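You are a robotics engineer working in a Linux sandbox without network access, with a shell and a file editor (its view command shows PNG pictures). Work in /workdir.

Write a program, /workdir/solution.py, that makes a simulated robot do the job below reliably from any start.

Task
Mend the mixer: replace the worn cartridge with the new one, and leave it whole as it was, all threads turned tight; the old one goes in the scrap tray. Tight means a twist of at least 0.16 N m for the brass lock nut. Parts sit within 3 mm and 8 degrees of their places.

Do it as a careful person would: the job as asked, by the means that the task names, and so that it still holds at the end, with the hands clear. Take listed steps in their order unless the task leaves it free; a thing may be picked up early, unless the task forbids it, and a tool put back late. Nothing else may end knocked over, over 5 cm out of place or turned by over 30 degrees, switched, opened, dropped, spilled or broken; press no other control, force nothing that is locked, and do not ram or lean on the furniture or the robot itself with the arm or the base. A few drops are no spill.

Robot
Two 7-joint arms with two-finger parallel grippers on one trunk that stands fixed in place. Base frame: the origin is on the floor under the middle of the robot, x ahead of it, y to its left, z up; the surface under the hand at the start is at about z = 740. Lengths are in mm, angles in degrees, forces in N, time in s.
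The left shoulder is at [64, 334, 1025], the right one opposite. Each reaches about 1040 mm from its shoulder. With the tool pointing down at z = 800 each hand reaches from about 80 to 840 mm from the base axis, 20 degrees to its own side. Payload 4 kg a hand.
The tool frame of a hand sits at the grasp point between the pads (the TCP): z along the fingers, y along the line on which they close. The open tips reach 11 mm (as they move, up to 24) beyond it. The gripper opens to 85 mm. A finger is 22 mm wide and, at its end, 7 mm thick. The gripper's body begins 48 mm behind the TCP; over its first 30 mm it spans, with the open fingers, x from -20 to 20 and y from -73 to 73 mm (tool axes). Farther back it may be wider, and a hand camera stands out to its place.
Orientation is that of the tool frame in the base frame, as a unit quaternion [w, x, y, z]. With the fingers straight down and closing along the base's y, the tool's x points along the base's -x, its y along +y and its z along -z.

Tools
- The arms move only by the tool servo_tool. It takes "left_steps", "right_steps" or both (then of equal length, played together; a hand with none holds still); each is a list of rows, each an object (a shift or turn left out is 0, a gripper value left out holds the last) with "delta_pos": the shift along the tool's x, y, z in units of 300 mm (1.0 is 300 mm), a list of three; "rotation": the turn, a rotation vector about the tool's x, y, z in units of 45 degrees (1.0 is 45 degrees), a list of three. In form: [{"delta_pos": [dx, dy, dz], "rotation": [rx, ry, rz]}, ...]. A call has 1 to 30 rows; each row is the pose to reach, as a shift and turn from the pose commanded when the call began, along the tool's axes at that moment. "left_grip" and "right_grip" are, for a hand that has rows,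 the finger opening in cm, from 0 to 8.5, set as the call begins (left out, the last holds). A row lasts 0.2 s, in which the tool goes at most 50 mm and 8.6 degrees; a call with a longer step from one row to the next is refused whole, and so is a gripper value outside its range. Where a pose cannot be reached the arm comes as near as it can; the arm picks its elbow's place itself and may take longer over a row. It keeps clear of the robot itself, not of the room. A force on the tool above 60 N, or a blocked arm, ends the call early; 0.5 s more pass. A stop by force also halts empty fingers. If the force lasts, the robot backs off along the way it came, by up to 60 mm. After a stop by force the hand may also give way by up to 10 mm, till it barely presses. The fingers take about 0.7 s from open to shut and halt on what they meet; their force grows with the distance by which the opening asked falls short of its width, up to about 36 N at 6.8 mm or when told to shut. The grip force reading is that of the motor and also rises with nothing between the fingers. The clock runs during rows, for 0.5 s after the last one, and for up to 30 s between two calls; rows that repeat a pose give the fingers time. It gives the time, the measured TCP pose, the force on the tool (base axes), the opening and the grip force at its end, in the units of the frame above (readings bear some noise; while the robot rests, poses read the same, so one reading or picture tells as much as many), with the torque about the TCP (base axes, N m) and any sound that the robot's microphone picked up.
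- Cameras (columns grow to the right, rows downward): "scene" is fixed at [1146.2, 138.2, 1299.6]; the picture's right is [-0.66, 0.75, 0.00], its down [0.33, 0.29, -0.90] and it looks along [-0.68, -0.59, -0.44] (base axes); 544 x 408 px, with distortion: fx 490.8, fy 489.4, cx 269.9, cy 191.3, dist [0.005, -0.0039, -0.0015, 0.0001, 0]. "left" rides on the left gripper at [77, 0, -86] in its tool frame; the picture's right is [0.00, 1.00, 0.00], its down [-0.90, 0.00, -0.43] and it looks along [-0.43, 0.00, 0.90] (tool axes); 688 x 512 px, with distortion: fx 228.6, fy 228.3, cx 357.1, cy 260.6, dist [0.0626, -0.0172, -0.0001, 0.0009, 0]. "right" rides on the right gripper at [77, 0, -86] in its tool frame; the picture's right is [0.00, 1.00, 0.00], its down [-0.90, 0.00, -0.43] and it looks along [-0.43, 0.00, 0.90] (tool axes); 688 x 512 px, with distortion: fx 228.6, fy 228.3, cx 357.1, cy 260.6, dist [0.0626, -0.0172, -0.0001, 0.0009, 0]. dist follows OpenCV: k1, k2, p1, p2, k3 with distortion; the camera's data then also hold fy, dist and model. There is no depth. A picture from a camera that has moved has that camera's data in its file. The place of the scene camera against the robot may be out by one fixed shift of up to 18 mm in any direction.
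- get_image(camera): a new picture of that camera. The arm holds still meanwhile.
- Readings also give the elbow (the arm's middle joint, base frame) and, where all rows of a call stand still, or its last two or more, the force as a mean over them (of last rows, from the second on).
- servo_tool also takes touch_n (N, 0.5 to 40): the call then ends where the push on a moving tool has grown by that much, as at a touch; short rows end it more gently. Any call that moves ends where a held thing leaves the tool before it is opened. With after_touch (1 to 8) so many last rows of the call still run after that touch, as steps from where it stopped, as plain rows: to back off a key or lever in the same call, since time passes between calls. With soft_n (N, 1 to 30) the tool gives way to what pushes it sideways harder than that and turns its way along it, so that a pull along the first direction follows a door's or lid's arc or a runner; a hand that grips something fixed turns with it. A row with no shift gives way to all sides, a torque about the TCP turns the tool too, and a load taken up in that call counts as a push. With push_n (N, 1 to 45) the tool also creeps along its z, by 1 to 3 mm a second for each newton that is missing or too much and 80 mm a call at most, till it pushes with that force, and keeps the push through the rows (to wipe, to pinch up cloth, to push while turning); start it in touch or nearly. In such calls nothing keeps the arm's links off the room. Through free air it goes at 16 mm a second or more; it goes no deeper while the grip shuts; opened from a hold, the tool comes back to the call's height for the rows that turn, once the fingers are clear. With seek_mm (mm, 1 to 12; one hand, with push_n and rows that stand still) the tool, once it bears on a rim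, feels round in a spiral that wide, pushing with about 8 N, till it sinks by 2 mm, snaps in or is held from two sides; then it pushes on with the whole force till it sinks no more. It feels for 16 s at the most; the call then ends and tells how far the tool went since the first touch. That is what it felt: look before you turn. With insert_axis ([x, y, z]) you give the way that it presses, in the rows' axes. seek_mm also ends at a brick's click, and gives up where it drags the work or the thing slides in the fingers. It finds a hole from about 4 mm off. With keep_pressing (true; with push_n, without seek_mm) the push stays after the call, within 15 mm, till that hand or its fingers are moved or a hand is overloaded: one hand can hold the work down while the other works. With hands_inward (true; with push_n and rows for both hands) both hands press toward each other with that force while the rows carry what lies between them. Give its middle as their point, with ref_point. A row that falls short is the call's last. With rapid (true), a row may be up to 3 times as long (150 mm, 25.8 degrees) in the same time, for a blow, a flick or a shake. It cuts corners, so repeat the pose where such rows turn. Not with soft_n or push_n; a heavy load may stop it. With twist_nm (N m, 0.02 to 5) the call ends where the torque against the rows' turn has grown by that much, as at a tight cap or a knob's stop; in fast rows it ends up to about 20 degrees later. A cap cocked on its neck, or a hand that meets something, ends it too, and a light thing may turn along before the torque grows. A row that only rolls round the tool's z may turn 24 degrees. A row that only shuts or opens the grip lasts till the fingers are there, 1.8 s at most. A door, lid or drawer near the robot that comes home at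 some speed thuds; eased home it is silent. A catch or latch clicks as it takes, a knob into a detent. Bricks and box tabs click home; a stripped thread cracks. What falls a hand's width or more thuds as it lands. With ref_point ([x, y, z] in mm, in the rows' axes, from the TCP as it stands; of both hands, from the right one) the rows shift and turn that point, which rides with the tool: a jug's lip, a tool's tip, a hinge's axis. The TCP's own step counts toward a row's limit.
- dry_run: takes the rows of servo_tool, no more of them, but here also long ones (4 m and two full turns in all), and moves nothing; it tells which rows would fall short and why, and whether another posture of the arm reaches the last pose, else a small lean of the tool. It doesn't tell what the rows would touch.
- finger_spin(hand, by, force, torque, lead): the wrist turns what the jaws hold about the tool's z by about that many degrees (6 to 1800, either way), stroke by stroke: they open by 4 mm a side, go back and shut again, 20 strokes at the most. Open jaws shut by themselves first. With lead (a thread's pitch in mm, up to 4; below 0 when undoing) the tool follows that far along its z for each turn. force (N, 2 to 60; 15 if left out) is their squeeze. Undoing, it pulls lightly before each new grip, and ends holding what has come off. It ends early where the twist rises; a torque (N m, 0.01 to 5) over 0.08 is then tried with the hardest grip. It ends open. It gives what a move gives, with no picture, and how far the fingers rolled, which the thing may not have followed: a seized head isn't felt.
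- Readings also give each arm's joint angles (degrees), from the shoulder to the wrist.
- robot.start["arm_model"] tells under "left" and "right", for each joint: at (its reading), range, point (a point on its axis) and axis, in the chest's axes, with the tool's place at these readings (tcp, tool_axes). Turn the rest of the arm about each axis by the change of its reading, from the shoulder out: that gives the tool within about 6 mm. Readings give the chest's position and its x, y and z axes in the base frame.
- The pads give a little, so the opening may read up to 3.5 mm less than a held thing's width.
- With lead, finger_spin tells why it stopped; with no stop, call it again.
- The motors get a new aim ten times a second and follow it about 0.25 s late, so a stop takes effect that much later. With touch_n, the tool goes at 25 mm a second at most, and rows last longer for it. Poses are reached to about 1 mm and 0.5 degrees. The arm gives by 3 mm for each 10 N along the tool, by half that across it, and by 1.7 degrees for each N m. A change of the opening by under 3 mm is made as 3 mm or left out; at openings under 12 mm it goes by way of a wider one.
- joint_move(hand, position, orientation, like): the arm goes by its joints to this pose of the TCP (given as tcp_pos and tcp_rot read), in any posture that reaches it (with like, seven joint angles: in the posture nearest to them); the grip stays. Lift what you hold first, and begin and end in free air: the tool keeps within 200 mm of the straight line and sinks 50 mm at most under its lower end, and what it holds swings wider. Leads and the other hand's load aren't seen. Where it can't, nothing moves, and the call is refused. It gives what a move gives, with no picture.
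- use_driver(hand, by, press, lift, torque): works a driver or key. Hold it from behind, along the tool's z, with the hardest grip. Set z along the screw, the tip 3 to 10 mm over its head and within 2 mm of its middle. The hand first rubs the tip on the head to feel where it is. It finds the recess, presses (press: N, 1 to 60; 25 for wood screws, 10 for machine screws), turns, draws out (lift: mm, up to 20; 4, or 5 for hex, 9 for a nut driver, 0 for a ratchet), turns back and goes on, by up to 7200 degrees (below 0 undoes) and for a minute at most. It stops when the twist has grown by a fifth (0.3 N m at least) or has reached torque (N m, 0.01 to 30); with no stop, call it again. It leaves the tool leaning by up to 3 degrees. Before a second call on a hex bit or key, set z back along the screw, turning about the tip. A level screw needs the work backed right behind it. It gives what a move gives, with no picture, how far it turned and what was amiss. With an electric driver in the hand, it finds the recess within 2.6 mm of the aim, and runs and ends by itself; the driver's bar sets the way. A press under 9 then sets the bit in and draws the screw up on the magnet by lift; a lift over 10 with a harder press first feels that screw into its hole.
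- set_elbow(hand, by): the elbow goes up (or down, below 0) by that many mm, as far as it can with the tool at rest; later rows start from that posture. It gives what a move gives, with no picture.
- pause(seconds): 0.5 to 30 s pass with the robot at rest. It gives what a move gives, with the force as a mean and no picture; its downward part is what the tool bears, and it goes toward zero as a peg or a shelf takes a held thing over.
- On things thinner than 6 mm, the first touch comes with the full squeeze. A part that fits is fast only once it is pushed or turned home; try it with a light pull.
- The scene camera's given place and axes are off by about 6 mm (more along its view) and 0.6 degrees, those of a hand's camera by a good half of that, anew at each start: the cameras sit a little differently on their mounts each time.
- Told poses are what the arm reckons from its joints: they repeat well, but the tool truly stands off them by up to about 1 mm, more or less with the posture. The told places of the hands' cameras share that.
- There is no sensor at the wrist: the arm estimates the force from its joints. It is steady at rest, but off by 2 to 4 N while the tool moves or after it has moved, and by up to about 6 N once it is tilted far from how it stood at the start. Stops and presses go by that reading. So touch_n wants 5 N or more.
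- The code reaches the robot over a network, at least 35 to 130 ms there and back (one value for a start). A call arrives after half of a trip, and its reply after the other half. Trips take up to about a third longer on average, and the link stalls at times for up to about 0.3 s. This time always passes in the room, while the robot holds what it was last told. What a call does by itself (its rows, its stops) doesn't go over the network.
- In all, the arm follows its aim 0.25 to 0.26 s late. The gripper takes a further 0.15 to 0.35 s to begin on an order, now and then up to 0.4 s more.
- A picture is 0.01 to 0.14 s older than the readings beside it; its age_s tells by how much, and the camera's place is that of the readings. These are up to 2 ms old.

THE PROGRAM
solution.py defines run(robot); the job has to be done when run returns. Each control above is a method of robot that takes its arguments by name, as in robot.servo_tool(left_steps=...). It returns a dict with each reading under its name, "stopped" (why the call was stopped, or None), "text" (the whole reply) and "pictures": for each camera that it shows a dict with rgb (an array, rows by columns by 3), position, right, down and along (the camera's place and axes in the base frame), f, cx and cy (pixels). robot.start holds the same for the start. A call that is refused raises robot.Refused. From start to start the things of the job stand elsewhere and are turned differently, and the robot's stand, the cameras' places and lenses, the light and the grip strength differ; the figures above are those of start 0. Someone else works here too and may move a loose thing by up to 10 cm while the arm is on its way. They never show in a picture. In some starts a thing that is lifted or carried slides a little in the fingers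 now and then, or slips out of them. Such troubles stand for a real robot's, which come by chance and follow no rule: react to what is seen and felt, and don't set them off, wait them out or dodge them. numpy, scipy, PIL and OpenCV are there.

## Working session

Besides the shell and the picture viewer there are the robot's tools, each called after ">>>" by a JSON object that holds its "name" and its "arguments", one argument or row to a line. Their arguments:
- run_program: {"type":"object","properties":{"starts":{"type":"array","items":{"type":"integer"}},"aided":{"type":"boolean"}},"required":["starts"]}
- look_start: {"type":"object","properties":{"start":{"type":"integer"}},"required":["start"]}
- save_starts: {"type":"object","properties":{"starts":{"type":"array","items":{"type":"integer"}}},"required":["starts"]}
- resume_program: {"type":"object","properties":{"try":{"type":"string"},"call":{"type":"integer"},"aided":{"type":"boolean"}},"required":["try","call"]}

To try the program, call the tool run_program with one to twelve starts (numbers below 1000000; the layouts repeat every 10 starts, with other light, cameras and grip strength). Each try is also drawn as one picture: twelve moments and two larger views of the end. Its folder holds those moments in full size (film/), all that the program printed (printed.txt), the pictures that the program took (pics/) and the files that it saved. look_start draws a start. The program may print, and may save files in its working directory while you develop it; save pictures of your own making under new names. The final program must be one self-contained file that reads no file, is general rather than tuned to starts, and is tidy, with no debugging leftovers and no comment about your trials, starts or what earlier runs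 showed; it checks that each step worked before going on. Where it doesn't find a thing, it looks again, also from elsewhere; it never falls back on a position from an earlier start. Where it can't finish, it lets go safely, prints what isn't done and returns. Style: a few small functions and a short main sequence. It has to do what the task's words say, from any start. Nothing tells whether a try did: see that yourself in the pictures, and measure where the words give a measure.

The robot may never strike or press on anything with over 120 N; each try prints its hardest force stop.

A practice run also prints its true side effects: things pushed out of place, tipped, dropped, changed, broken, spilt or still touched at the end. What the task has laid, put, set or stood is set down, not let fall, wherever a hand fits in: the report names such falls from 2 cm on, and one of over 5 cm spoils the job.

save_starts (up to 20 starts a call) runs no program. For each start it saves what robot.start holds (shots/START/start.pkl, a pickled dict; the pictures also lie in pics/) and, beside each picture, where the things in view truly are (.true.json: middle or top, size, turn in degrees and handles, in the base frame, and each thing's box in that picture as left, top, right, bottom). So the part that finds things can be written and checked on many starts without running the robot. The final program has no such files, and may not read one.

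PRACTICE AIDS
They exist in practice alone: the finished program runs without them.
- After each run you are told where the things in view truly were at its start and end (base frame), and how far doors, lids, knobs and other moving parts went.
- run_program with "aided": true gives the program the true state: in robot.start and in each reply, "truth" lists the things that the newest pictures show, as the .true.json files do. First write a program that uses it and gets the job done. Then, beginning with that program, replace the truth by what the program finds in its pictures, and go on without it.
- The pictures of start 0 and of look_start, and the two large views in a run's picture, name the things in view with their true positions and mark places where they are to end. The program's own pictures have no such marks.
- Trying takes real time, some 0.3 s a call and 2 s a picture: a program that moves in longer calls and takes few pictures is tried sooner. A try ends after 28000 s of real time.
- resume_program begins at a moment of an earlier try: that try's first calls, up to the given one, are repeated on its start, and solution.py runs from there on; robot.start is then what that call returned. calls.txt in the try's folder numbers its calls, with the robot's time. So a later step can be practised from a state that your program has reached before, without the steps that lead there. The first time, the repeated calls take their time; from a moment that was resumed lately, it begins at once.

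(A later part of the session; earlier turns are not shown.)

```bash
cd /workdir; cat dev/part2.py
```

```text
# ---------------------------------------------------------------- Moving

def pointing_down(yaw, tilt=0):
    """The orientation of a hand; a tilt leans it about the line on which it closes, and raises its camera."""
    return Rotation.from_euler('ZY', [yaw, 180 + tilt], degrees=True)


class Arm:
    """One arm, with its fingers pointing down."""

    def __init__(self, robot, hand):
        self.robot, self.hand, self.side = robot, hand, 1 if hand == 'left' else -1
        self.shoulder = np.add(robot.start['chest position'], robot.start['arm_model'][hand]['point'][1])
        self.mount, self.held, self.told = np.zeros(6), None, ''
        self.read(robot.start)
        self.settle()

    def read(self, reply):
        self.place = np.array(reply[self.hand + '_tcp_pos'])
        self.turn = Rotation.from_quat(np.roll(reply[self.hand + '_tcp_rot'], -1))
        self.yaw = heading(self.turn.apply([-1, 0, 0]))
        self.opening, self.wrist = reply[self.hand + '_opening'], reply[self.hand + '_joint angles'][6]
        self.told += reply['text']
        return reply

    def settle(self, share=1.0):
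        """Draws the commanded pose, which is only reckoned, toward the measured one."""
        if share == 1:
            self.aim, self.aim_turn = self.place, self.turn
        self.aim = self.aim + share * (self.place - self.aim)
        self.aim_turn = self.aim_turn * Rotation.from_rotvec(share * (self.aim_turn.inv() * self.turn).as_rotvec())
        back = self.aim_turn.apply([-1, 0, 0])
        self.aim_yaw, self.aim_tilt = heading(back), -np.degrees(np.arcsin(back[2]))

    def azimuth(self, xy):
        return heading(xy[:2] - self.shoulder[:2])

    def twist(self, yaw, xy):
        return (yaw - self.azimuth(xy)) % 360

    def allows(self, yaw, xy):
        return TWIST[0] <= self.twist(yaw, xy) <= TWIST[1]

    def span(self, z):
        """How far from its shoulder the arm reaches at a height."""
        return np.sqrt(REACH ** 2 - (z + WRIST - self.shoulder[2]) ** 2)

    def reaches(self, xy, z):
        return 280 < apart(xy, self.shoulder) <= self.span(z)

    def within(self, xy, z):
        """The nearest place that the arm reaches at a height."""
        return self.shoulder[:2] + unit(self.azimuth(xy)) * min(apart(xy, self.shoulder), self.span(z))

    def servo(self, rows, grip=None, **options):
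        """Runs rows and tells why they were stopped, if they were."""
        options[self.hand + '_steps'] = rows
        if grip is not None:
            options[self.hand + '_grip'] = min(grip, 85) / 10
        stopped = self.read(self.robot.servo_tool(**options))['stopped']
        if stopped:
            self.settle()
        if self.held and (abs(self.opening - self.held.width) > 4 or 'left the tool' in (stopped or '')):
            self.settle()
            part, self.held = self.held, None
            raise Mishap(f'the {part.name} is not in the fingers')
        return stopped

    def turn_to(self, yaw, xy):
        """The turn to a yaw, the way round that the wrist allows."""
        short = wrap(yaw - self.aim_yaw)
        swing = wrap(self.azimuth(xy) - self.azimuth(self.aim))
        rough = self.twist(yaw, xy) - (180 - self.side * self.wrist) + swing
        return short if abs(short) < 3 and abs(swing) < 10 else rough + wrap(short - rough)

    def move(self, xy=None, z=None, yaw=None, grip=None, step=35, touch=None, tilt=0):
        """Goes straight to a pose, by one step in each row; tells whether a touch ended the way."""
        goal = np.r_[self.aim[:2] if xy is None else xy[:2], self.aim[2] if z is None else z]
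        yaw = self.aim_yaw if yaw is None else yaw
        for _ in range(8):
            turn, way = self.turn_to(yaw, goal), np.linalg.norm(goal - self.aim)
            angle = np.hypot(turn, tilt - self.aim_tilt)
            if way < 0.5 and angle < 0.5 and grip is None:
                return False
            count = int(np.ceil(max(way / step, angle / 8, 1)))
            path = np.linspace([*self.aim, self.aim_yaw, self.aim_tilt], [*goal, self.aim_yaw + turn, tilt], count + 1)[1:]
            path, back = path[:21 if abs(turn) > 170 else 29], self.aim_turn.inv()
            rows = [{'delta_pos': (back.apply(row[:3] - self.aim) / 300).tolist(),
                     'rotation': ((back * pointing_down(*row[3:])).as_rotvec(degrees=True) / 45).tolist()} for row in path]
            stopped = self.servo(rows + rows[-1:], grip, **({'touch_n': touch} if touch else {}))
            if stopped and 'left the tool' in stopped:
                continue
            if stopped and touch:
                return True
            missed = np.linalg.norm(self.place - path[-1, :3])
            self.aim, self.aim_turn = path[-1, :3], pointing_down(*path[-1, 3:])
            self.settle(1 if stopped or missed > 2.5 else 0.3)
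            if stopped or missed > 6:
                break
            if len(path) == count:
                return False
        raise Mishap(f'the {self.hand} hand did not get where it was sent')

    def roll(self, angle, rise=0.0, **options):
        """Turns the hand about its own axis; tells whether that was stopped."""
        shares = np.linspace(0, 1, int(abs(angle) / 24) + 2)[1:]
        stopped = self.servo([{'delta_pos': [0, 0, -rise * share / 300], 'rotation': [0, 0, -angle * share / 45]}
                              for share in shares], **options)
        if not stopped:
            self.aim, self.aim_yaw = self.aim + [0, 0, rise], self.aim_yaw + angle
            self.aim_turn = self.aim_turn * Rotation.from_euler('z', -angle, degrees=True)
        return bool(stopped)

    def feel(self, z):
        """Goes down until it touches; tells how far above the expected height that was."""
        return self.place[2] - z if self.move(z=z - 12, step=4, touch=6.5) else -np.inf

    def insert(self, z):
        """Lowers the held part to a height, feeling for the way in if it meets a rim; tells whether it got there."""
        if self.feel(z) > 3.5:
            self.servo([{}] * 5, push_n=10, seek_mm=5)
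            self.settle()
        return -6 < self.place[2] - z <= 3.5

    def press(self, force):
        self.servo([{}] * 10, push_n=force)
        self.servo([{'delta_pos': [0, 0, -45 / 300]}] * 2)
        self.settle()

    def grasp(self, part):
        self.held = part
        self.servo([{}], grip=0)

    def release(self, opening):
        self.held = None
        self.servo([{}], grip=opening)

    def look(self):
        return View(self.robot.get_image(camera=self.hand)['pictures'][self.hand], self.mount)

    def rest(self, by_joints=False):
        """Goes out of the other arm's way; by its joints, it also takes a posture far from their ends."""
        place, yaw = self.shoulder + [280, 120 * self.side, 85], 100 * self.side
        if not by_joints:
            return self.move(place, place[2], yaw, grip=85)
        posture = [-self.side * self.azimuth(place), 0, 0, 95, 0, 85, self.side * (180 - self.twist(yaw, place))]
        with suppress(self.robot.Refused):
            self.read(self.robot.joint_move(hand=self.hand, position=place.tolist(), like=posture,
                                            orientation=np.roll(pointing_down(yaw).as_quat(), 1).tolist()))
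        self.settle()

    def outline(self, pose, yaw, opening):
        """Cylinders [x, y, radius, bottom] that cover the hand at a pose."""
        own = np.array([(-77, 0, 32, 60), (0, 0, 45, 48)] + [
            (0, side * y, radius, bottom) for side in (1, -1)
            for y, radius, bottom in ((opening / 2 + 2, 11, -TIPS), (opening / 2 + 12, 14, 0), (53, 22, 25))])
        return np.c_[pose[:2] + own[:, :1] * unit(yaw) + own[:, 1:2] * unit(yaw + 90), own[:, 2], pose[2] + own[:, 3]]


# ---------------------------------------------------------------- The work place

class Bench:
    """Knows where the tap, the board and the loose things are, and takes the hands to them."""

    def __init__(self, robot):
        self.robot, self.arms = robot, [Arm(robot, 'left'), Arm(robot, 'right')]
        self.arm = self.main = self.arms[0]
        self.floor, self.board, self.places = BOARD, None, {}
        self.tap, self.offset = None, np.zeros(2)  # the offset leads from the foot plate's middle to the axis
        self.thread = THREAD                       # how far the lock nut is screwed on
        self.lever_set = self.lever_turn = 0       # the lever's yaw against the tap, and against the hand

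    def other(self, arm):
        return self.arms[arm is self.arms[0]]

    def switch(self, arm):
        if arm is not self.arm:
            self.rise()
            self.arm.rest()
        self.arm = arm

    def rise(self):
        z = max(self.floor + TRAVEL, self.arm.aim[2])
        self.arm.move(self.arm.within(self.arm.aim, z), z)

    def travel(self, xy, z, yaw, grip=None):
        """Takes the hand to a pose, over the top of everything unless it is nearly there."""
        arm, high = self.arm, max(z, self.floor + TRAVEL)
        if apart(xy, arm.aim) > 15 or abs(wrap(yaw - arm.aim_yaw)) > 20:
            self.rise()
            arm.move(arm.within(xy, high), high, yaw, grip)
            grip = None
        arm.move(arm.within(xy, z), z, yaw, grip)

    def survey(self):
        """Finds the tap, the board, the tray and the new cartridge, and chooses the arm that works on the tap."""
        for arm in self.arms:
            arm.rest(by_joints=True)
        views = [View(picture) for picture in self.robot.start['pictures'].values()]
        for x, y in [(450, 250), (450, -250), (550, 0), (400, 550), (400, -550), (None, None)]:
            self.tap, score = max((view.search(PLATE, [550, 0, self.floor], 650) for view in views), key=lambda a: a[1])
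            if score > 0.7 and self.overlook():
                break
            if x is None:
                raise Stuck('the tap was not found')
            self.switch(self.arms[y < 0])
            self.arm.move(np.array([x, y]), self.floor + 330, 180)
            views = [self.arm.look()]
        for thing in (TRAY, NEW):
            if thing.name not in self.places:
                self.locate(thing, self.arm)
        self.main = min(self.arms, key=lambda arm: (
            not arm.reaches(self.tap, self.floor + TRAVEL - 10),
            sum(not arm.reaches(pose, self.floor + 136) for pose in self.places.values()), apart(self.tap, arm.shoulder)))

    def overlook(self):
        """Looks at the whole board from high over the supposed tap; tells whether the tap is there."""
        self.switch(min(self.arms, key=lambda arm: apart(self.tap, arm.shoulder)))
        yaw = min(self.tap[3] + 90, self.tap[3] - 90, key=lambda a: abs(self.arm.twist(a, self.tap) - 180))
        self.travel(self.tap[:2] + 60 * unit(yaw), self.floor + 290, yaw)
        view = self.arm.look()
        lever, score = view.search(LEVER, self.tap[:3] + [0, 0, LEVER.seat], 100)
        plate, plate_score = view.search(PLATE, [*lever[:2], self.floor], 8)
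        if min(score, plate_score) < 0.7:
            return False
        self.tap = np.r_[lever[:2], self.floor, lever[3] + wrap(2 * (plate[3] - lever[3])) / 2, 0]
        self.board = view.blue_patch(self.tap)
        for thing in (TRAY, NEW):
            self.spot(view, thing, self.tap, 520)
        return True

    def ground(self, points):
        """The height of what lies under points: the board, the tap's foot plate or the tray's bottom."""
        tray = self.places.get(TRAY.name)
        in_tray = tray is not None and inside(points, (tray, (105, 105), tray[3])) > 0
        return self.floor + PLATE.height * (inside(points, (self.tap, (190, 130), self.tap[3])) > 0) + 4 * in_tray

    def stance(self):
        """The yaw at which the hand works on the tap."""
        return self.tap[3] + (0 if self.main.allows(self.tap[3], self.tap) else 180)

    def calibrate(self):
        """Feels the tap's height, and finds how the camera sits on its mount from views of the lever's dot."""
        self.switch(self.main)
        arm = self.main
        self.travel(self.tap, self.floor + TRAVEL, self.stance())
        arm.move(self.see_lever(arm.look()), grip=0)
        error = arm.feel(self.floor + LEVER.seat + LEVER.height + TIPS)
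        if not np.isfinite(error):
            raise Stuck('the top of the tap was not felt')
        self.floor += error
        for pose in (self.tap, *self.places.values()):
            pose[2] = self.floor
        arm.move(z=self.floor + TRAVEL - 20)
        views, dots, inward = [], [], arm.azimuth(self.tap) + 180
        for twist, side, shift in ((70, 0, 0), (250, 0, 0), (250, 70, 50), (160, -70, 50), (70, 70, 50)):
            arm.move(self.tap[:2] + shift * unit(inward + side), self.floor + TRAVEL - 20, inward + 180 + twist, grip=85)
            views.append(arm.look())
            dots.append(views[-1].pixels(self.see_lever(views[-1], DOT)[:3] + [0, 0, LEVER.height]))

        def misses(guess):
            dot = np.r_[guess[6:], self.floor + LEVER.seat + LEVER.height]
            off = [view.remount(guess[:6]).pixels(dot) - seen for view, seen in zip(views, dots)]
            return np.r_[np.ravel(off) / 0.5, guess[:6] / [3, 3, 6, 0.35, 0.35, 0.35]]
        best = least_squares(misses, np.r_[arm.mount, self.tap[:2]])
        if np.abs(best.fun).max() > 5:
            raise Stuck('the views of the tap do not agree')
        arm.mount, self.tap[:2] = best.x[:6], best.x[6:]

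    def see_lever(self, view, edges=LEVER.edges):
        """The pose of the lever on the tap."""
        pose, score = view.search(LEVER, self.tap[:3] + [0, 0, LEVER.seat], 30)
        if score < 0.7:
            raise Mishap('the lever is not seen on the tap')
        return view.fit(edges, pose, [1.5, 1.5, 0, 3, 0])

    def view_tap(self, grip=None):
        """Looks at the tap from over its axis, and follows its foot plate if that has moved."""
        for _ in range(5):
            self.travel(self.tap, self.floor + TRAVEL, self.stance(), grip)
            view = self.arm.look()
            offset = np.r_[self.offset @ [unit(self.tap[3]), unit(self.tap[3] + 90)], 0, 0, 0]
            found = view.search(PLATE, self.tap, 150)[0]
            found[3] = self.tap[3] + wrap(2 * (found[3] - self.tap[3])) / 2
            plates = np.array([view.fit(PLATE.edges, self.tap - offset, [1.5, 1.5, 0, 1.5, 0]),
                               view.fit(PLATE.edges, found, [4, 4, 0, 2, 0])])
            plate = plates[np.argmax(view.contrast(PLATE.edges, plates, 1) * [1.1, 1])]
            before, self.tap = self.tap, plate + offset
            if apart(before, self.tap) < 3 and abs(before[3] - plate[3]) < 4:
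                return view
        raise Stuck('the tap is not seen clearly')

    def true_up(self, pose):
        """Takes the middle of a part on the tap as the tap's axis from now on."""
        self.offset = self.offset + np.array([unit(self.tap[3]), unit(self.tap[3] + 90)]) @ (pose[:2] - self.tap[:2])
        self.tap[:2] = pose[:2]

    def seat(self, part):
        """The height of a part's foot on the tap."""
        return self.floor + part.seat + (PITCH * (THREAD - self.thread) / 360 if part is NUT else 0)

    def on_tap(self, view, part):
        """Whether a part is seen in its place on the tap."""
        pose = np.r_[self.tap[:2], self.floor + part.seat, self.arm.yaw, 0]
        if part is LEVER:
            return view.search(LEVER, pose, 4)[1] > 0.8
        return view.match(part.rings[:1], pose[None])[0] > (0.35 if part is RING else 0.65)

    def spot(self, view, thing, centre, radius, shunned=()):
        """Searches a view for a thing on the board, notes where it seems to be, and returns its score."""
        others = [place for name, place in self.places.items() if name != thing.name and TRAY.name not in (name, thing.name)]
        column = self.tap[:3] + np.outer(np.arange(60, 170, 15), [0, 0, 1])

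        def allowed(poses):
            away = [np.linalg.norm(poses[:, :2] - place[:2], axis=1) > 30 for place in (self.tap, *others, *shunned)]
            poses[:, 2] = self.floor if thing is TRAY else self.ground(poses)
            in_sight = view.sees_past(column, 27, poses[:, :3] + [0, 0, thing.height])
            return poses[np.all([inside(poses, self.board) > -25, in_sight, *away], axis=0)]
        pose, score = view.search(thing, [*centre[:2], self.floor], radius, allowed)
        if score > 0.6:
            self.places[thing.name] = pose
        else:
            self.places.pop(thing.name, None)
        return score

    def obstacles(self, but):
        others = [discs(thing, self.places[thing.name]) for thing in LOOSE if thing.name in self.places and thing is not but]
        return np.vstack([discs(PLATE, self.tap), *others])

    def room(self, part, place, yaw):
        """The least gap between the hand, opened for a part, and the other things."""
        hand, things = self.arm.outline(place, yaw, part.width + 20), self.obstacles(but=part)
        return gaps(hand, things)[hand[:, 3:] < things[:, 3] + 8].min(initial=20)

    def clear_yaw(self, part, pose):
        """The yaw that leaves the hand most room when it holds a part at a pose."""
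        arm = self.arm

        def worth(yaw):
            askew = abs(wrap(2 * (yaw - self.tap[3]))) / 2
            return self.room(part, pose[:3] + [0, 0, part.hold], yaw) - askew / 15 - abs(arm.turn_to(yaw, pose)) / 100
        yaws = pose[3] + np.r_[-30:31:15, 150:211:15] if part is LEVER else self.tap[3] + np.arange(0, 360, 15)
        return max((yaw for yaw in yaws if arm.allows(yaw, pose)), key=worth)

    def free_spot(self, part, yaw, shared=False, shunned=()):
        """A pose on the board near the tap with room for a part and the hand; if shared, for either hand."""
        steps = np.arange(-450, 451, 10)
        spots = self.tap[:2] + np.array(np.meshgrid(steps, steps)).reshape(2, -1).T
        ours = discs(part, np.array([0, 0, 0, yaw])) + np.c_[spots, 0 * spots][:, None]
        things = np.vstack([self.obstacles(but=part), *[discs(part, pose) for pose in shunned]])
        lack = (np.where(things[:, 3] > self.floor + 60, 75, 30) - gaps(ours, things)).max(axis=(1, 2)).clip(0)
        ours_reaches, other_reaches = (np.array([arm.reaches(spot, self.floor + TRAVEL) for spot in spots])
                                       for arm in (self.arm, self.other(self.arm)))
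        fits = ((inside(ours, self.board) - ours[..., 2]).min(axis=1) > 12) & (lack < 20) & ours_reaches & (other_reaches | (not shared))
        if not fits.any():
            raise Stuck(f'there is no room for the {part.name}')
        cost = np.linalg.norm(spots - self.tap[:2], axis=1) + 15 * lack + 60 * other_reaches
        return np.r_[spots[fits][cost[fits].argmin()], self.floor, yaw, 0]

    def hover(self, thing, arm):
        """Takes a hand over a thing's last known place: the given hand if it reaches, else the other."""
        pose, held = self.places[thing.name], self.arm.held
        z = pose[2] + thing.height + (held.hold + 28 if held else 45)
        arm = arm if arm.reaches(pose, z) else self.other(arm)
        if not arm.reaches(pose, z):
            return False
        self.use(arm)
        part = thing if thing is not TRAY else WORN
        yaw = self.clear_yaw(part, pose)
        if self.room(part, np.r_[pose[:2], z], yaw) < 0:
            z = self.floor + TRAVEL
        self.travel(pose, z, yaw, None if held else part.width + 22)
        return True

    def locate(self, thing, arm):
        """Finds a thing on the board and makes sure of it from close by; ends with a hand over it."""
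        centre, size, yaw = self.board
        stations = [centre + share * max(size) * unit(yaw + 90 * (size[1] > size[0])) for share in (0, -0.3, 0.3)]
        shunned = []
        for station, turn in [(station, turn) for turn in (90, 0, 180) for station in stations] + [(None, None)]:
            for _ in range(4):
                if thing.name not in self.places or not self.hover(thing, arm):
                    break
                view, guess = self.arm.look(), self.places[thing.name]
                if self.confirm(view, thing, guess):
                    return self.places[thing.name]
                if thing.name in self.places and apart(self.places[thing.name], guess) < 12:
                    shunned.append(guess)
                    self.spot(view, thing, guess, 150, shunned)
            if station is None:
                raise Stuck(f'the {thing.name} was not found standing on the board within reach')
            if station is stations[0] and turn != 90:
                shunned.clear()
            if not self.arm.held and not self.arm.reaches(station, self.floor + TRAVEL):
                self.switch(min(self.arms, key=lambda one: apart(one.shoulder, station)))
            self.travel(station, self.floor + TRAVEL + 20, self.tap[3] + (turn if self.arm.allows(self.tap[3] + turn, station) else 90))
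            self.spot(self.arm.look(), thing, station, 450, shunned)

    def confirm(self, view, thing, guess):
        """Whether a thing stands right under the hand; its place is noted either way."""
        score = self.spot(view, thing, guess, 150)
        if score < 0.72 or apart(self.places[thing.name], guess) > 12:
            return False
        if thing is not TRAY:
            self.places[thing.name] = view.fit(thing.edges, self.places[thing.name], [2, 2, 0, 2 * (thing is LEVER), 0])
        return True

    def pick(self, part, arm):
        """Picks a part off the board."""
        pose = self.locate(part, arm)
        self.travel(pose, self.arm.aim[2], self.clear_yaw(part, pose))
        if self.arm.move(z=pose[2] + part.hold, step=5, touch=10):
            raise Mishap(f'the fingers met something on their way to the {part.name}')
        self.arm.grasp(part)
        self.arm.move(z=self.arm.aim[2] + 30, step=10)
        self.lever_turn = pose[3] - self.arm.yaw
        del self.places[part.name]

    def set_down(self, pose, yaw):
        """Stands the held part at a pose, and lets go only once it is borne; tells whether it was."""
        arm, part = self.arm, self.arm.held
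        self.travel(pose, pose[2] + part.hold + 30, yaw)
        if abs(arm.feel(pose[2] + part.hold)) > 18:
            return False
        self.places[part.name] = pose
        arm.release(part.width + 20)
        arm.move(z=pose[2] + part.height + 45, step=25)
        return True

    def park(self, shared=False):
        """Sets the held part down on a free spot of the board."""
        part, shunned = self.arm.held, []
        for _ in range(3):
            pose = self.free_spot(part, self.tap[3], shared, shunned)
            yaw = self.tap[3] - self.lever_turn if part is LEVER else self.clear_yaw(part, pose)
            if self.set_down(pose, yaw):
                return self.locate(part, self.arm)
            shunned.append(pose)
        raise Stuck(f'the {part.name} could not be set down')

    def use(self, arm):
        """Changes to an arm; a held part is passed on by way of the board."""
        part = self.arm.held
        if part and arm is not self.arm:
            self.park(shared=True)
            self.pick(part, arm)
        self.switch(arm)


# ---------------------------------------------------------------- The steps of the job

def turn_nut(bench, angle):
    """Turns the lock nut by one stroke, with a new grip; tells whether a rising twist stopped that."""
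    arm = bench.arm
    arm.release(NUT.width + 10)
    arm.move(bench.tap)
    arm.roll(TWIST[angle < 0] - arm.twist(arm.aim_yaw, arm.aim))
    arm.grasp(NUT)
    bench.thread = max(bench.thread - angle, 0)
    return arm.roll(angle, PITCH * angle / 360, twist_nm=0.5)


def unscrew(bench):
    """Undoes the lock nut until it follows a light pull."""
    arm = bench.arm
    for _ in range(12):
        if bench.thread > 0:
            turn_nut(bench, min(bench.thread + 60, STROKE))
        elif arm.move(z=arm.aim[2] + 10, step=2, touch=8):
            turn_nut(bench, -100)  # a nut that has caught on its thread's start only turns inward
        else:
            return
    raise Stuck('the lock nut does not come off')


def screw_home(bench):
    """Runs the lock nut down in long strokes, then tightens it by feel."""
    arm = bench.arm
    while bench.thread < THREAD - STROKE:
        if turn_nut(bench, -STROKE):
            unscrew(bench)
            raise Mishap('the lock nut did not take its thread')
    arm.held, bench.thread = None, THREAD
    for _ in range(4):
        reply = arm.read(bench.robot.finger_spin(hand=arm.hand, by=900, lead=PITCH, force=20, torque=TIGHT))
        arm.settle()
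        if 'torque asked' in (reply['stopped'] or '') and reply.get('fingers rolled', 0) < 20:
            return
    raise Stuck('the lock nut does not get tight')


def press_shroud(bench):
    """Presses on the shroud's top with the fingertips until it snaps in."""
    arm, top = bench.arm, bench.floor + SHROUD.seat + SHROUD.height + TIPS
    for force in (32, 38, 44):
        if 'snap' in arm.told:
            return
        arm.move(bench.tap, top + 30, step=20)
        arm.move(grip=28)
        arm.move(z=top + 8)
        if abs(arm.feel(top)) > 5:
            raise Mishap('the shroud is not felt in its place')
        arm.press(force)
    if 'snap' not in arm.told:
        raise Stuck('the shroud does not snap in')


def lift_off(bench, part):
    """Takes a part off the tap; tells whether it was there."""
    bench.switch(bench.main)
    arm, view = bench.arm, bench.view_tap(part.width + 20)
    if part is LEVER and not bench.on_tap(view, part):
        return False
    if part is LEVER:
        bench.lever_turn = bench.see_lever(view)[3] - arm.yaw
    if part is SHROUD and bench.on_tap(view, part):
        bench.true_up(view.fit(part.edges, np.r_[bench.tap[:2], bench.floor + part.seat, arm.yaw, 0], [1.5, 1.5, 0, 0, 0]))
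    arm.move(bench.tap, bench.floor + TRAVEL - 20)
    if arm.move(z=bench.seat(part) + part.hold, step=5, touch=10):
        raise Mishap(f'the fingers met something on their way to the {part.name}')
    try:
        arm.grasp(part)
    except Mishap:
        arm.release(part.width + 20)
        return False
    if part is NUT:
        unscrew(bench)
    arm.move(bench.tap, bench.floor + TRAVEL, step=10)
    return True


def take(bench, part):
    """Gets a part into a hand, from the tap or from the board."""
    if not bench.arm.held and (part.name in bench.places or not lift_off(bench, part)):
        bench.pick(part, bench.main)


def take_off(bench, part):
    take(bench, part)
    bench.park()


def scrap(bench, part):
    take(bench, part)
    for _ in range(3):
        pose = bench.locate(TRAY, bench.arm) + [0, 0, 4, 0, 0]
        if bench.set_down(pose, bench.arm.aim_yaw):
            break
    if bench.arm.held or apart(bench.locate(part, bench.arm), pose) > 30:
        raise Mishap(f'the {part.name} is not in the tray')


def put_on(bench, part):
    """Puts a part in its place on the tap and makes it fast."""
    take(bench, part)
    bench.use(bench.main)
    arm, view = bench.arm, bench.view_tap()
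    guess = np.r_[arm.place - [0, 0, part.hold + 2], arm.yaw + (bench.lever_turn if part is LEVER else 0), 0]
    held = view.fit(part.edges, guess, [0, 0, 4, 2 * (part is LEVER), 0])
    seat = bench.seat(part) + arm.place[2] - held[2]
    arm.move(bench.tap, yaw=arm.yaw + (wrap(bench.tap[3] + bench.lever_set - held[3]) if part is LEVER else 0))
    arm.told = ''
    if not arm.insert(seat):
        if part is NUT:
            unscrew(bench)
        bench.park()
        raise Mishap(f'the {part.name} did not go to its seat')
    if part is NUT:
        screw_home(bench)
    else:
        arm.release(part.width + 20)
    if part is SHROUD:
        press_shroud(bench)
    arm.move(z=bench.floor + TRAVEL, step=25)
    view = bench.view_tap(85)
    if not bench.on_tap(view, part):
        raise Mishap(f'the {part.name} is not seen in its place')
    if part is LEVER and abs(wrap(bench.see_lever(view)[3] - bench.tap[3] - bench.lever_set)) > 4:
        raise Mishap('the lever is not turned as it was')


def prepare(bench, _):
    bench.survey()
    bench.calibrate()
    lever = bench.see_lever(bench.view_tap())
    bench.true_up(lever)
    bench.lever_set = lever[3] - bench.tap[3]


def attempt(bench, step, part):
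    """Does a step, again after each mishap."""
    for tries_left in range(5, -1, -1):
        try:
            return step(bench, part)
        except Mishap as mishap:
            if not tries_left:
                raise
            print(f'Trying again: {mishap}.')
            if not bench.arm.held:
                bench.arm.release(max(bench.arm.opening, part.width + 20))
            bench.arm.move(z=min(bench.arm.aim[2] + 60, bench.floor + TRAVEL), step=10)


def withdraw(bench):
    """Sets down what is still held and takes the hand away."""
    if bench.arm.held:
        bench.park()
    bench.switch(bench.other(bench.arm))


def run(robot):
    bench = Bench(robot)
    steps = [(prepare, PLATE), *[(take_off, part) for part in (LEVER, SHROUD, NUT, RING)], (scrap, WORN),
             *[(put_on, part) for part in (NEW, RING, NUT, SHROUD, LEVER)]]
    try:
        while steps:
            attempt(bench, *steps[0])
            steps.pop(0)
        print('The mixer is mended.')
    except (Stuck, robot.Refused) as reason:
        print(f'Stopped: {reason}. Not done:', ', '.join(f'{step.__name__} {part.name}' for step, part in steps))
    try:
        withdraw(bench)
    except (Stuck, robot.Refused) as reason:
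        print(f'The hand could not withdraw: {reason}.')
```

```bash
cd /workdir; cat dev/debug.py; cat dev/turn.py; cat dev/drop.py; ls runs/027_start51 runs/027_start51/* | head -120
```

```text
# ================================================================ DEV ONLY
import pickle, time, sys
np.set_printoptions(precision=1, suppress=True, linewidth=170)
TRUTH, COUNT, NOW, LAST, CALLS = {}, [0], [0.], [None], [0]
NAMES = {'lever': 'tap lever', 'shroud': 'chrome shroud', 'lock nut': 'brass lock nut'}

def _note(r):
    for t in r.get('truth') or []:
        if 'centre' in t and 'size' in t:
            old = TRUTH.get(t['name'])
            if old is None or np.abs(np.subtract(old['centre'], t['centre'])).max() > 1.5 or abs(old['tilt'] - t['tilt']) > 1:
                print('        TRUE', t['name'], t['centre'], 'yaw', t['yaw'], 'tilt', t['tilt'], t['foot_top_z'])
            TRUTH[t['name']] = t

def _true(thing):
    t = TRUTH.get(NAMES.get(thing.name, thing.name))
    if t is None: return None
    c = np.array(t['centre'][:2])
    return np.r_[c + 38 * unit(t['yaw']) if thing is LEVER else c, t['foot_top_z'][0], t['yaw'] + 180, t['tilt']]

class Proxy:
    def __init__(s, robot): s.robot, s.start, s.Refused = robot, robot.start, robot.Refused; LAST[0] = robot.start
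    def __getattr__(s, name):
        def call(**kw):
            CALLS[0] += 1; r = getattr(s.robot, name)(**kw)
            hand = kw.get('hand') or kw.get('camera') or ('left' if 'left_steps' in kw else 'right')
            if name != 'get_image': NOW[0] = r['time']; LAST[0] = r
            if name == 'get_image':
                _note(r); r0 = r; COUNT[0] += 1; p = r['pictures'][hand]
                f = sys._getframe(2); tag = f.f_code.co_name + '_' + f.f_back.f_code.co_name
                nm = 'v%03d_%s' % (COUNT[0], tag)
                cv2.imwrite(nm + '.png', p['rgb'][:, :, ::-1])
                h = hand if hand != 'scene' else 'left'; r = LAST[0]
                pickle.dump(dict({k: v for k, v in p.items() if k != 'rgb'}, tcp=np.array(r[h + '_tcp_pos']), q=np.roll(r[h + '_tcp_rot'], -1), hand=hand, opening=r[h + '_opening'], truth=dict(TRUTH)), open(nm + '.pkl', 'wb'))
                print(f'[{r["time"]:.1f}] look {nm}')
                return r0
            g = lambda k: r[hand + '_' + k]
            yaw = heading(Rotation.from_quat(np.roll(g('tcp_rot'), -1)).apply([-1, 0, 0]))
            extra = [l[:140] for l in r['text'].split('\n') if l and not l.startswith(('stopped', 'left_', 'right_', 'chest', 'time', 'pictures', 'left joints', 'right joints'))]
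            opts = {k: v for k, v in kw.items() if 'steps' not in k and k not in ('hand', 'position', 'orientation', 'like')}
            f, st = sys._getframe(1), []
            while f and f.f_code.co_name != 'attempt' and len(st) < 5:
                if f.f_code.co_name not in ('servo', 'move'): st.append(f.f_code.co_name)
                f = f.f_back
            print(f"[{r['time']:.1f}] {'<'.join(st[:2])} {hand[0]} {np.array(g('tcp_pos'))} yaw {yaw:.1f} F {np.array(g('wrist_force'))} T {g('torque')[2]:.2f} open {g('opening')} J {np.round(g('joint angles')).astype(int)} {opts or ''} {'STOP ' + r['stopped'].replace('stopped in ', '').replace('the force on the tool changed by as much as was asked; the commanded', 'TOUCH|').split('|')[0][:260] if r['stopped'] else ''} {extra or ''}")
            return r
        return call

def _log(cls, name, fmt):
    old = getattr(cls, name)
    def new(self, *a, **k):
        t = time.process_time(); r = old(self, *a, **k)
        print('      .', name, fmt(self, r, *a, **k), '(%.1fs)' % (time.process_time() - t) if time.process_time() - t > 1 else ''); return r
    setattr(cls, name, new)

def _err(thing, pose):
    t = _true(thing)
    return '' if t is None else f'ERR {pose[:3] - t[:3]} tilt {t[4]}' + (f' yaw {wrap(pose[3] - t[3]):.1f}' if thing is LEVER else '')
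def _fit(v, r, edges, pose, spread):
    th = [t for t in (*LOOSE, PLATE) if t.edges is edges]
    return f"{th[0].name if th else 'dot'} {r} from {np.array(pose)} c {v.contrast(edges, r[None], 1)[0]:.2f} " + min([_err(t, r) for t in th] or [''], key=len)
_log(View, 'search', lambda v, r, thing, c, rad, *a: f'{thing.name} r{rad} {r[0]} {r[1]:.2f} {_err(thing, r[0])}')
_log(View, 'fit', _fit)
_log(View, 'blue_patch', lambda v, r, *a: r)
_log(Bench, 'calibrate', lambda b, r: f'mount {np.round(b.arm.mount * 10)}/10 tap {b.tap} floor {b.floor:.1f}')
_log(Bench, 'true_up', lambda b, r, p: f'tap {b.tap} offset {b.offset}')
_log(Bench, 'on_tap', lambda b, r, v, part: f'{part.name} {r} {v.match(part.rings[:1], (b.tap + [0, 0, part.seat, 0, 0])[None])[0]:.2f}')
_log(Bench, 'free_spot', lambda b, r, part, *a: f'{part.name} {r}')
_log(Arm, 'feel', lambda a, r, z: f'{r:.1f}')
_attempt, _run, STEP = attempt, run, [0]
RESUME = None
def attempt(bench, step, part):
    STEP[0] += 1
    if RESUME:
        k = int(RESUME[-6:-4])
        if STEP[0] < k: return
        if STEP[0] == k:
            b, arms, which, truth = pickle.load(open('/workdir/runs/' + RESUME, 'rb'))
            vars(bench).update(b); bench.arm, bench.main = [bench.arms[i] for i in which]; TRUTH.update(truth)
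            for a, m in zip(bench.arms, arms): a.mount = m
    pickle.dump(({k: v for k, v in vars(bench).items() if k not in ('robot', 'arms', 'arm', 'main')}, [a.mount for a in bench.arms],
                 [bench.arms.index(a) for a in (bench.arm, bench.main)], TRUTH), open('state%02d.pkl' % STEP[0], 'wb'))
    print(f'=== [{NOW[0]:.0f}] step {STEP[0]} after call {CALLS[0]}:', step.__name__, part.name); return _attempt(bench, step, part)
def run(robot):
    _note(robot.start); _run(Proxy(robot)); print(' ' * 2600)

def _quarter(bench, form, first, last, yaw):
    arm, floor = bench.arm, bench.floor
    arm.move(z=floor + 15, step=4, touch=6.5)
    arm.release(form.width + 10)
    arm.move(z=floor + 28, tilt=first)
    arm.grasp(form)
    arm.move(z=floor + 70, tilt=first)
    arm.move(tilt=last)
    arm.move(z=floor + 15, step=4, touch=6.5, tilt=last)
    arm.release(form.width + 20)
    arm.move(z=floor + 140, tilt=last)
    arm.move()

def _views(bench, part, xy, yaw, top, which):
    for turn, off in which:
        y = yaw + turn
        bench.travel(xy - off * unit(y), bench.floor + top + 45, y, part.width + 22)
        bench.arm.look()

def run(robot):
    _note(robot.start); robot = Proxy(robot)
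    bench = Bench(robot)
    prepare(bench, None)
    take_off(bench, LEVER)
    for part in (SHROUD, NUT):
        take(bench, part); arm = bench.arm
        big = part._replace(name='x', width=220)
        bench.places['x'] = bench.tap
        OUTLINES['x'] = [(0, 70, 1)]
        pose = bench.free_spot(big, 0); del bench.places['x']
        yaw = arm.azimuth(pose) + 90 * arm.side
        xy = pose[:2]
        for k in range(4):
            if k:
                bench.travel(xy, bench.floor + 100, yaw, part.width + 20)
                arm.move(z=bench.floor + 28, step=5, touch=10); arm.grasp(part); arm.move(z=bench.floor + 40)
            else:
                bench.travel(xy, bench.floor + part.hold + 20, yaw)
            _quarter(bench, part, *(LEANS := (52, -33))[::1 if part is NUT else -1], yaw)
            arm.look(); xy = np.array(TRUTH[NAMES[part.name]]['centre'][:2])
            _views(bench, part, xy, yaw, part.width, [(0, 0), (0, 40), (180, 0), (180, 40), (60 * arm.side, 0)] if k % 2 == 0 else [(0, 0), (180, 0)] if k == 1 else [])
        bench.places[part.name] = np.r_[xy, bench.floor, 0, 0]
        bench.pick(part, arm); bench.park()

def _drop(bench, part, target, rng):
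    arm = bench.arm
    mode = rng.random()
    if mode < 0.25 and apart(arm.aim, bench.tap) < 5:
        arm.move(z=rng.uniform(max(bench.seat(part) + part.hold + 15, 925), bench.floor + TRAVEL - 5))
        d, how = np.array([0, 0, 10.]), 'over tap'
    else:
        bench.rise()
        way = target[:2] - arm.aim[:2]
        arm.move(arm.aim[:2] + rng.uniform(0, 0.8) * way)
        d, how = np.r_[35 * way / np.linalg.norm(way), 0], 'on way'
    back = arm.aim_turn.inv()
    arm.held = None
    at = arm.aim.copy()
    arm.servo([{'delta_pos': (back.apply(d * k) / 300).tolist()} for k in range(1, 5)], grip=part.width + 8)
    arm.settle()
    bench.travel(at[:2] + d[:2] + 40 * unit(bench.stance()) * 0, bench.floor + TRAVEL + 40, bench.tap[3] + 90, 85)
    arm.look()
    t = TRUTH[NAMES.get(part.name, part.name)]
    uv = (np.array(t['centre'][:2]) - bench.tap[:2]) @ np.c_[unit(bench.tap[3]), unit(bench.tap[3] + 90)]
    uv0 = (at[:2] - bench.tap[:2]) @ np.c_[unit(bench.tap[3]), unit(bench.tap[3] + 90)]
    print(f"DROP {part.name:15s} {how:8s} from {uv0} z {at[2]:.0f} dir {wrap(heading(d) - bench.tap[3]):.0f} -> {uv} z {t['foot_top_z']} tilt {t['tilt']} yaw {t['yaw']}")
    return t

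def _closeups(bench, part, t, rng):
    c = np.array(t['centre'][:2])
    for k in range(2):
        z = t['foot_top_z'][1] + 50 if apart(c, bench.tap) > 150 else bench.floor + TRAVEL
        if not bench.arm.reaches(c, z): return
        yaw = bench.arm.azimuth(c) + rng.uniform(40, 320)
        bench.travel(c, z, yaw, part.width + 22)
        bench.arm.look()

def run(robot):
    _note(robot.start); robot = Proxy(robot)
    rng = np.random.default_rng(int(robot.start['pictures']['left']['rgb'].sum()))
    bench = Bench(robot)
    prepare(bench, None)
    for part in (LEVER, SHROUD, NUT, RING, WORN, NEW):
      try:
        for k in range(4):
            if part is NEW and k == 0: take(bench, part); bench.use(bench.main)
            elif not lift_off(bench, part): 
                bench.pick(part, bench.main)
            over = apart(bench.arm.aim, bench.tap) < 5
            target = (bench.places[TRAY.name] if part is WORN else bench.free_spot(part, bench.tap[3])) if over else bench.tap
            t = _drop(bench, part, target, rng)
            on_tap = apart(t['centre'], bench.tap) < 45 and t['foot_top_z'][0] > 800
            if t['tilt'] > 6 or (t['foot_top_z'][0] > 753 and not on_tap):
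                _closeups(bench, part, t, rng)
                if on_tap or t['foot_top_z'][0] > 800:
                    print('STAYS on tap'); return
                bench.places[part.name] = np.r_[t['centre'][:2], bench.floor, t['yaw'] + 180, 0]
                break
            if not on_tap: bench.places[part.name] = np.r_[_true(part)[:4], 0]
        else:
            if on_tap: take_off(bench, part)
      except Stuck as e:
        print('STUCK', e)
        if bench.arm.held: bench.park()
        bench.arm.release(80); bench.rise()
runs/027_start51/calls.txt
runs/027_start51/film.png
runs/027_start51/printed.txt
runs/027_start51/solution.py
runs/027_start51/v001_overlook_survey.pkl
runs/027_start51/v001_overlook_survey.png
runs/027_start51/v002_calibrate_new.pkl
runs/027_start51/v002_calibrate_new.png
runs/027_start51/v003_calibrate_new.pkl
runs/027_start51/v003_calibrate_new.png
runs/027_start51/v004_calibrate_new.pkl
runs/027_start51/v004_calibrate_new.png
runs/027_start51/v005_calibrate_new.pkl
runs/027_start51/v005_calibrate_new.png
runs/027_start51/v006_calibrate_new.pkl
runs/027_start51/v006_calibrate_new.png
runs/027_start51/v007_calibrate_new.pkl
runs/027_start51/v007_calibrate_new.png
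runs/027_start51/v008_view_tap_prepare.pkl
runs/027_start51/v008_view_tap_prepare.png
runs/027_start51/v009_view_tap_lift_off.pkl
runs/027_start51/v009_view_tap_lift_off.png
runs/027_start51/v010_locate_park.pkl
runs/027_start51/v010_locate_park.png
runs/027_start51/v011_view_tap_lift_off.pkl
runs/027_start51/v011_view_tap_lift_off.png
runs/027_start51/v012_run_run.pkl
runs/027_start51/v012_run_run.png
runs/027_start51/v013__views_run.pkl
runs/027_start51/v013__views_run.png
runs/027_start51/v014__views_run.pkl
runs/027_start51/v014__views_run.png
runs/027_start51/v015__views_run.pkl
runs/027_start51/v015__views_run.png
runs/027_start51/v016__views_run.pkl
runs/027_start51/v016__views_run.png
runs/027_start51/v017__views_run.pkl
runs/027_start51/v017__views_run.png
runs/027_start51/v018_run_run.pkl
runs/027_start51/v018_run_run.png
runs/027_start51/v019__views_run.pkl
runs/027_start51/v019__views_run.png
runs/027_start51/v020__views_run.pkl
runs/027_start51/v020__views_run.png
runs/027_start51/v021_run_run.pkl
runs/027_start51/v021_run_run.png
runs/027_start51/v022__views_run.pkl
runs/027_start51/v022__views_run.png
runs/027_start51/v023__views_run.pkl
runs/027_start51/v023__views_run.png
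runs/027_start51/v024__views_run.pkl
runs/027_start51/v024__views_run.png
runs/027_start51/v025__views_run.pkl
runs/027_start51/v025__views_run.png
runs/027_start51/v026__views_run.pkl
runs/027_start51/v026__views_run.png
runs/027_start51/v027_run_run.pkl
runs/027_start51/v027_run_run.png
runs/027_start51/v028_locate_pick.pkl
runs/027_start51/v028_locate_pick.png
runs/027_start51/v029_locate_park.pkl
runs/027_start51/v029_locate_park.png
runs/027_start51/v030_view_tap_lift_off.pkl
runs/027_start51/v030_view_tap_lift_off.png
runs/027_start51/v031_run_run.pkl
runs/027_start51/v031_run_run.png
runs/027_start51/v032__views_run.pkl
runs/027_start51/v032__views_run.png
runs/027_start51/v033__views_run.pkl
runs/027_start51/v033__views_run.png
runs/027_start51/v034__views_run.pkl
runs/027_start51/v034__views_run.png
runs/027_start51/v035__views_run.pkl
runs/027_start51/v035__views_run.png
runs/027_start51/v036__views_run.pkl
runs/027_start51/v036__views_run.png
runs/027_start51/v037_run_run.pkl
runs/027_start51/v037_run_run.png
runs/027_start51/v038__views_run.pkl
runs/027_start51/v038__views_run.png
runs/027_start51/v039__views_run.pkl
runs/027_start51/v039__views_run.png
runs/027_start51/v040_run_run.pkl
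runs/027_start51/v040_run_run.png
runs/027_start51/v041__views_run.pkl
runs/027_start51/v041__views_run.png
runs/027_start51/v042__views_run.pkl
runs/027_start51/v042__views_run.png
runs/027_start51/v043__views_run.pkl
runs/027_start51/v043__views_run.png
runs/027_start51/v044__views_run.pkl
runs/027_start51/v044__views_run.png
runs/027_start51/v045__views_run.pkl
runs/027_start51/v045__views_run.png
runs/027_start51/v046_run_run.pkl
runs/027_start51/v046_run_run.png
runs/027_start51/v047_locate_pick.pkl
runs/027_start51/v047_locate_pick.png
runs/027_start51/v048_locate_park.pkl
runs/027_start51/v048_locate_park.png

runs/027_start51:
calls.txt
film
film.png
pics
printed.txt
solution.py
v001_overlook_survey.pkl
v001_overlook_survey.png
v002_calibrate_new.pkl
v002_calibrate_new.png
v003_calibrate_new.pkl
v003_calibrate_new.png
v004_calibrate_new.pkl
v004_calibrate_new.png
v005_calibrate_new.pkl
v005_calibrate_new.png
v006_calibrate_new.pkl
v006_calibrate_new.png
```

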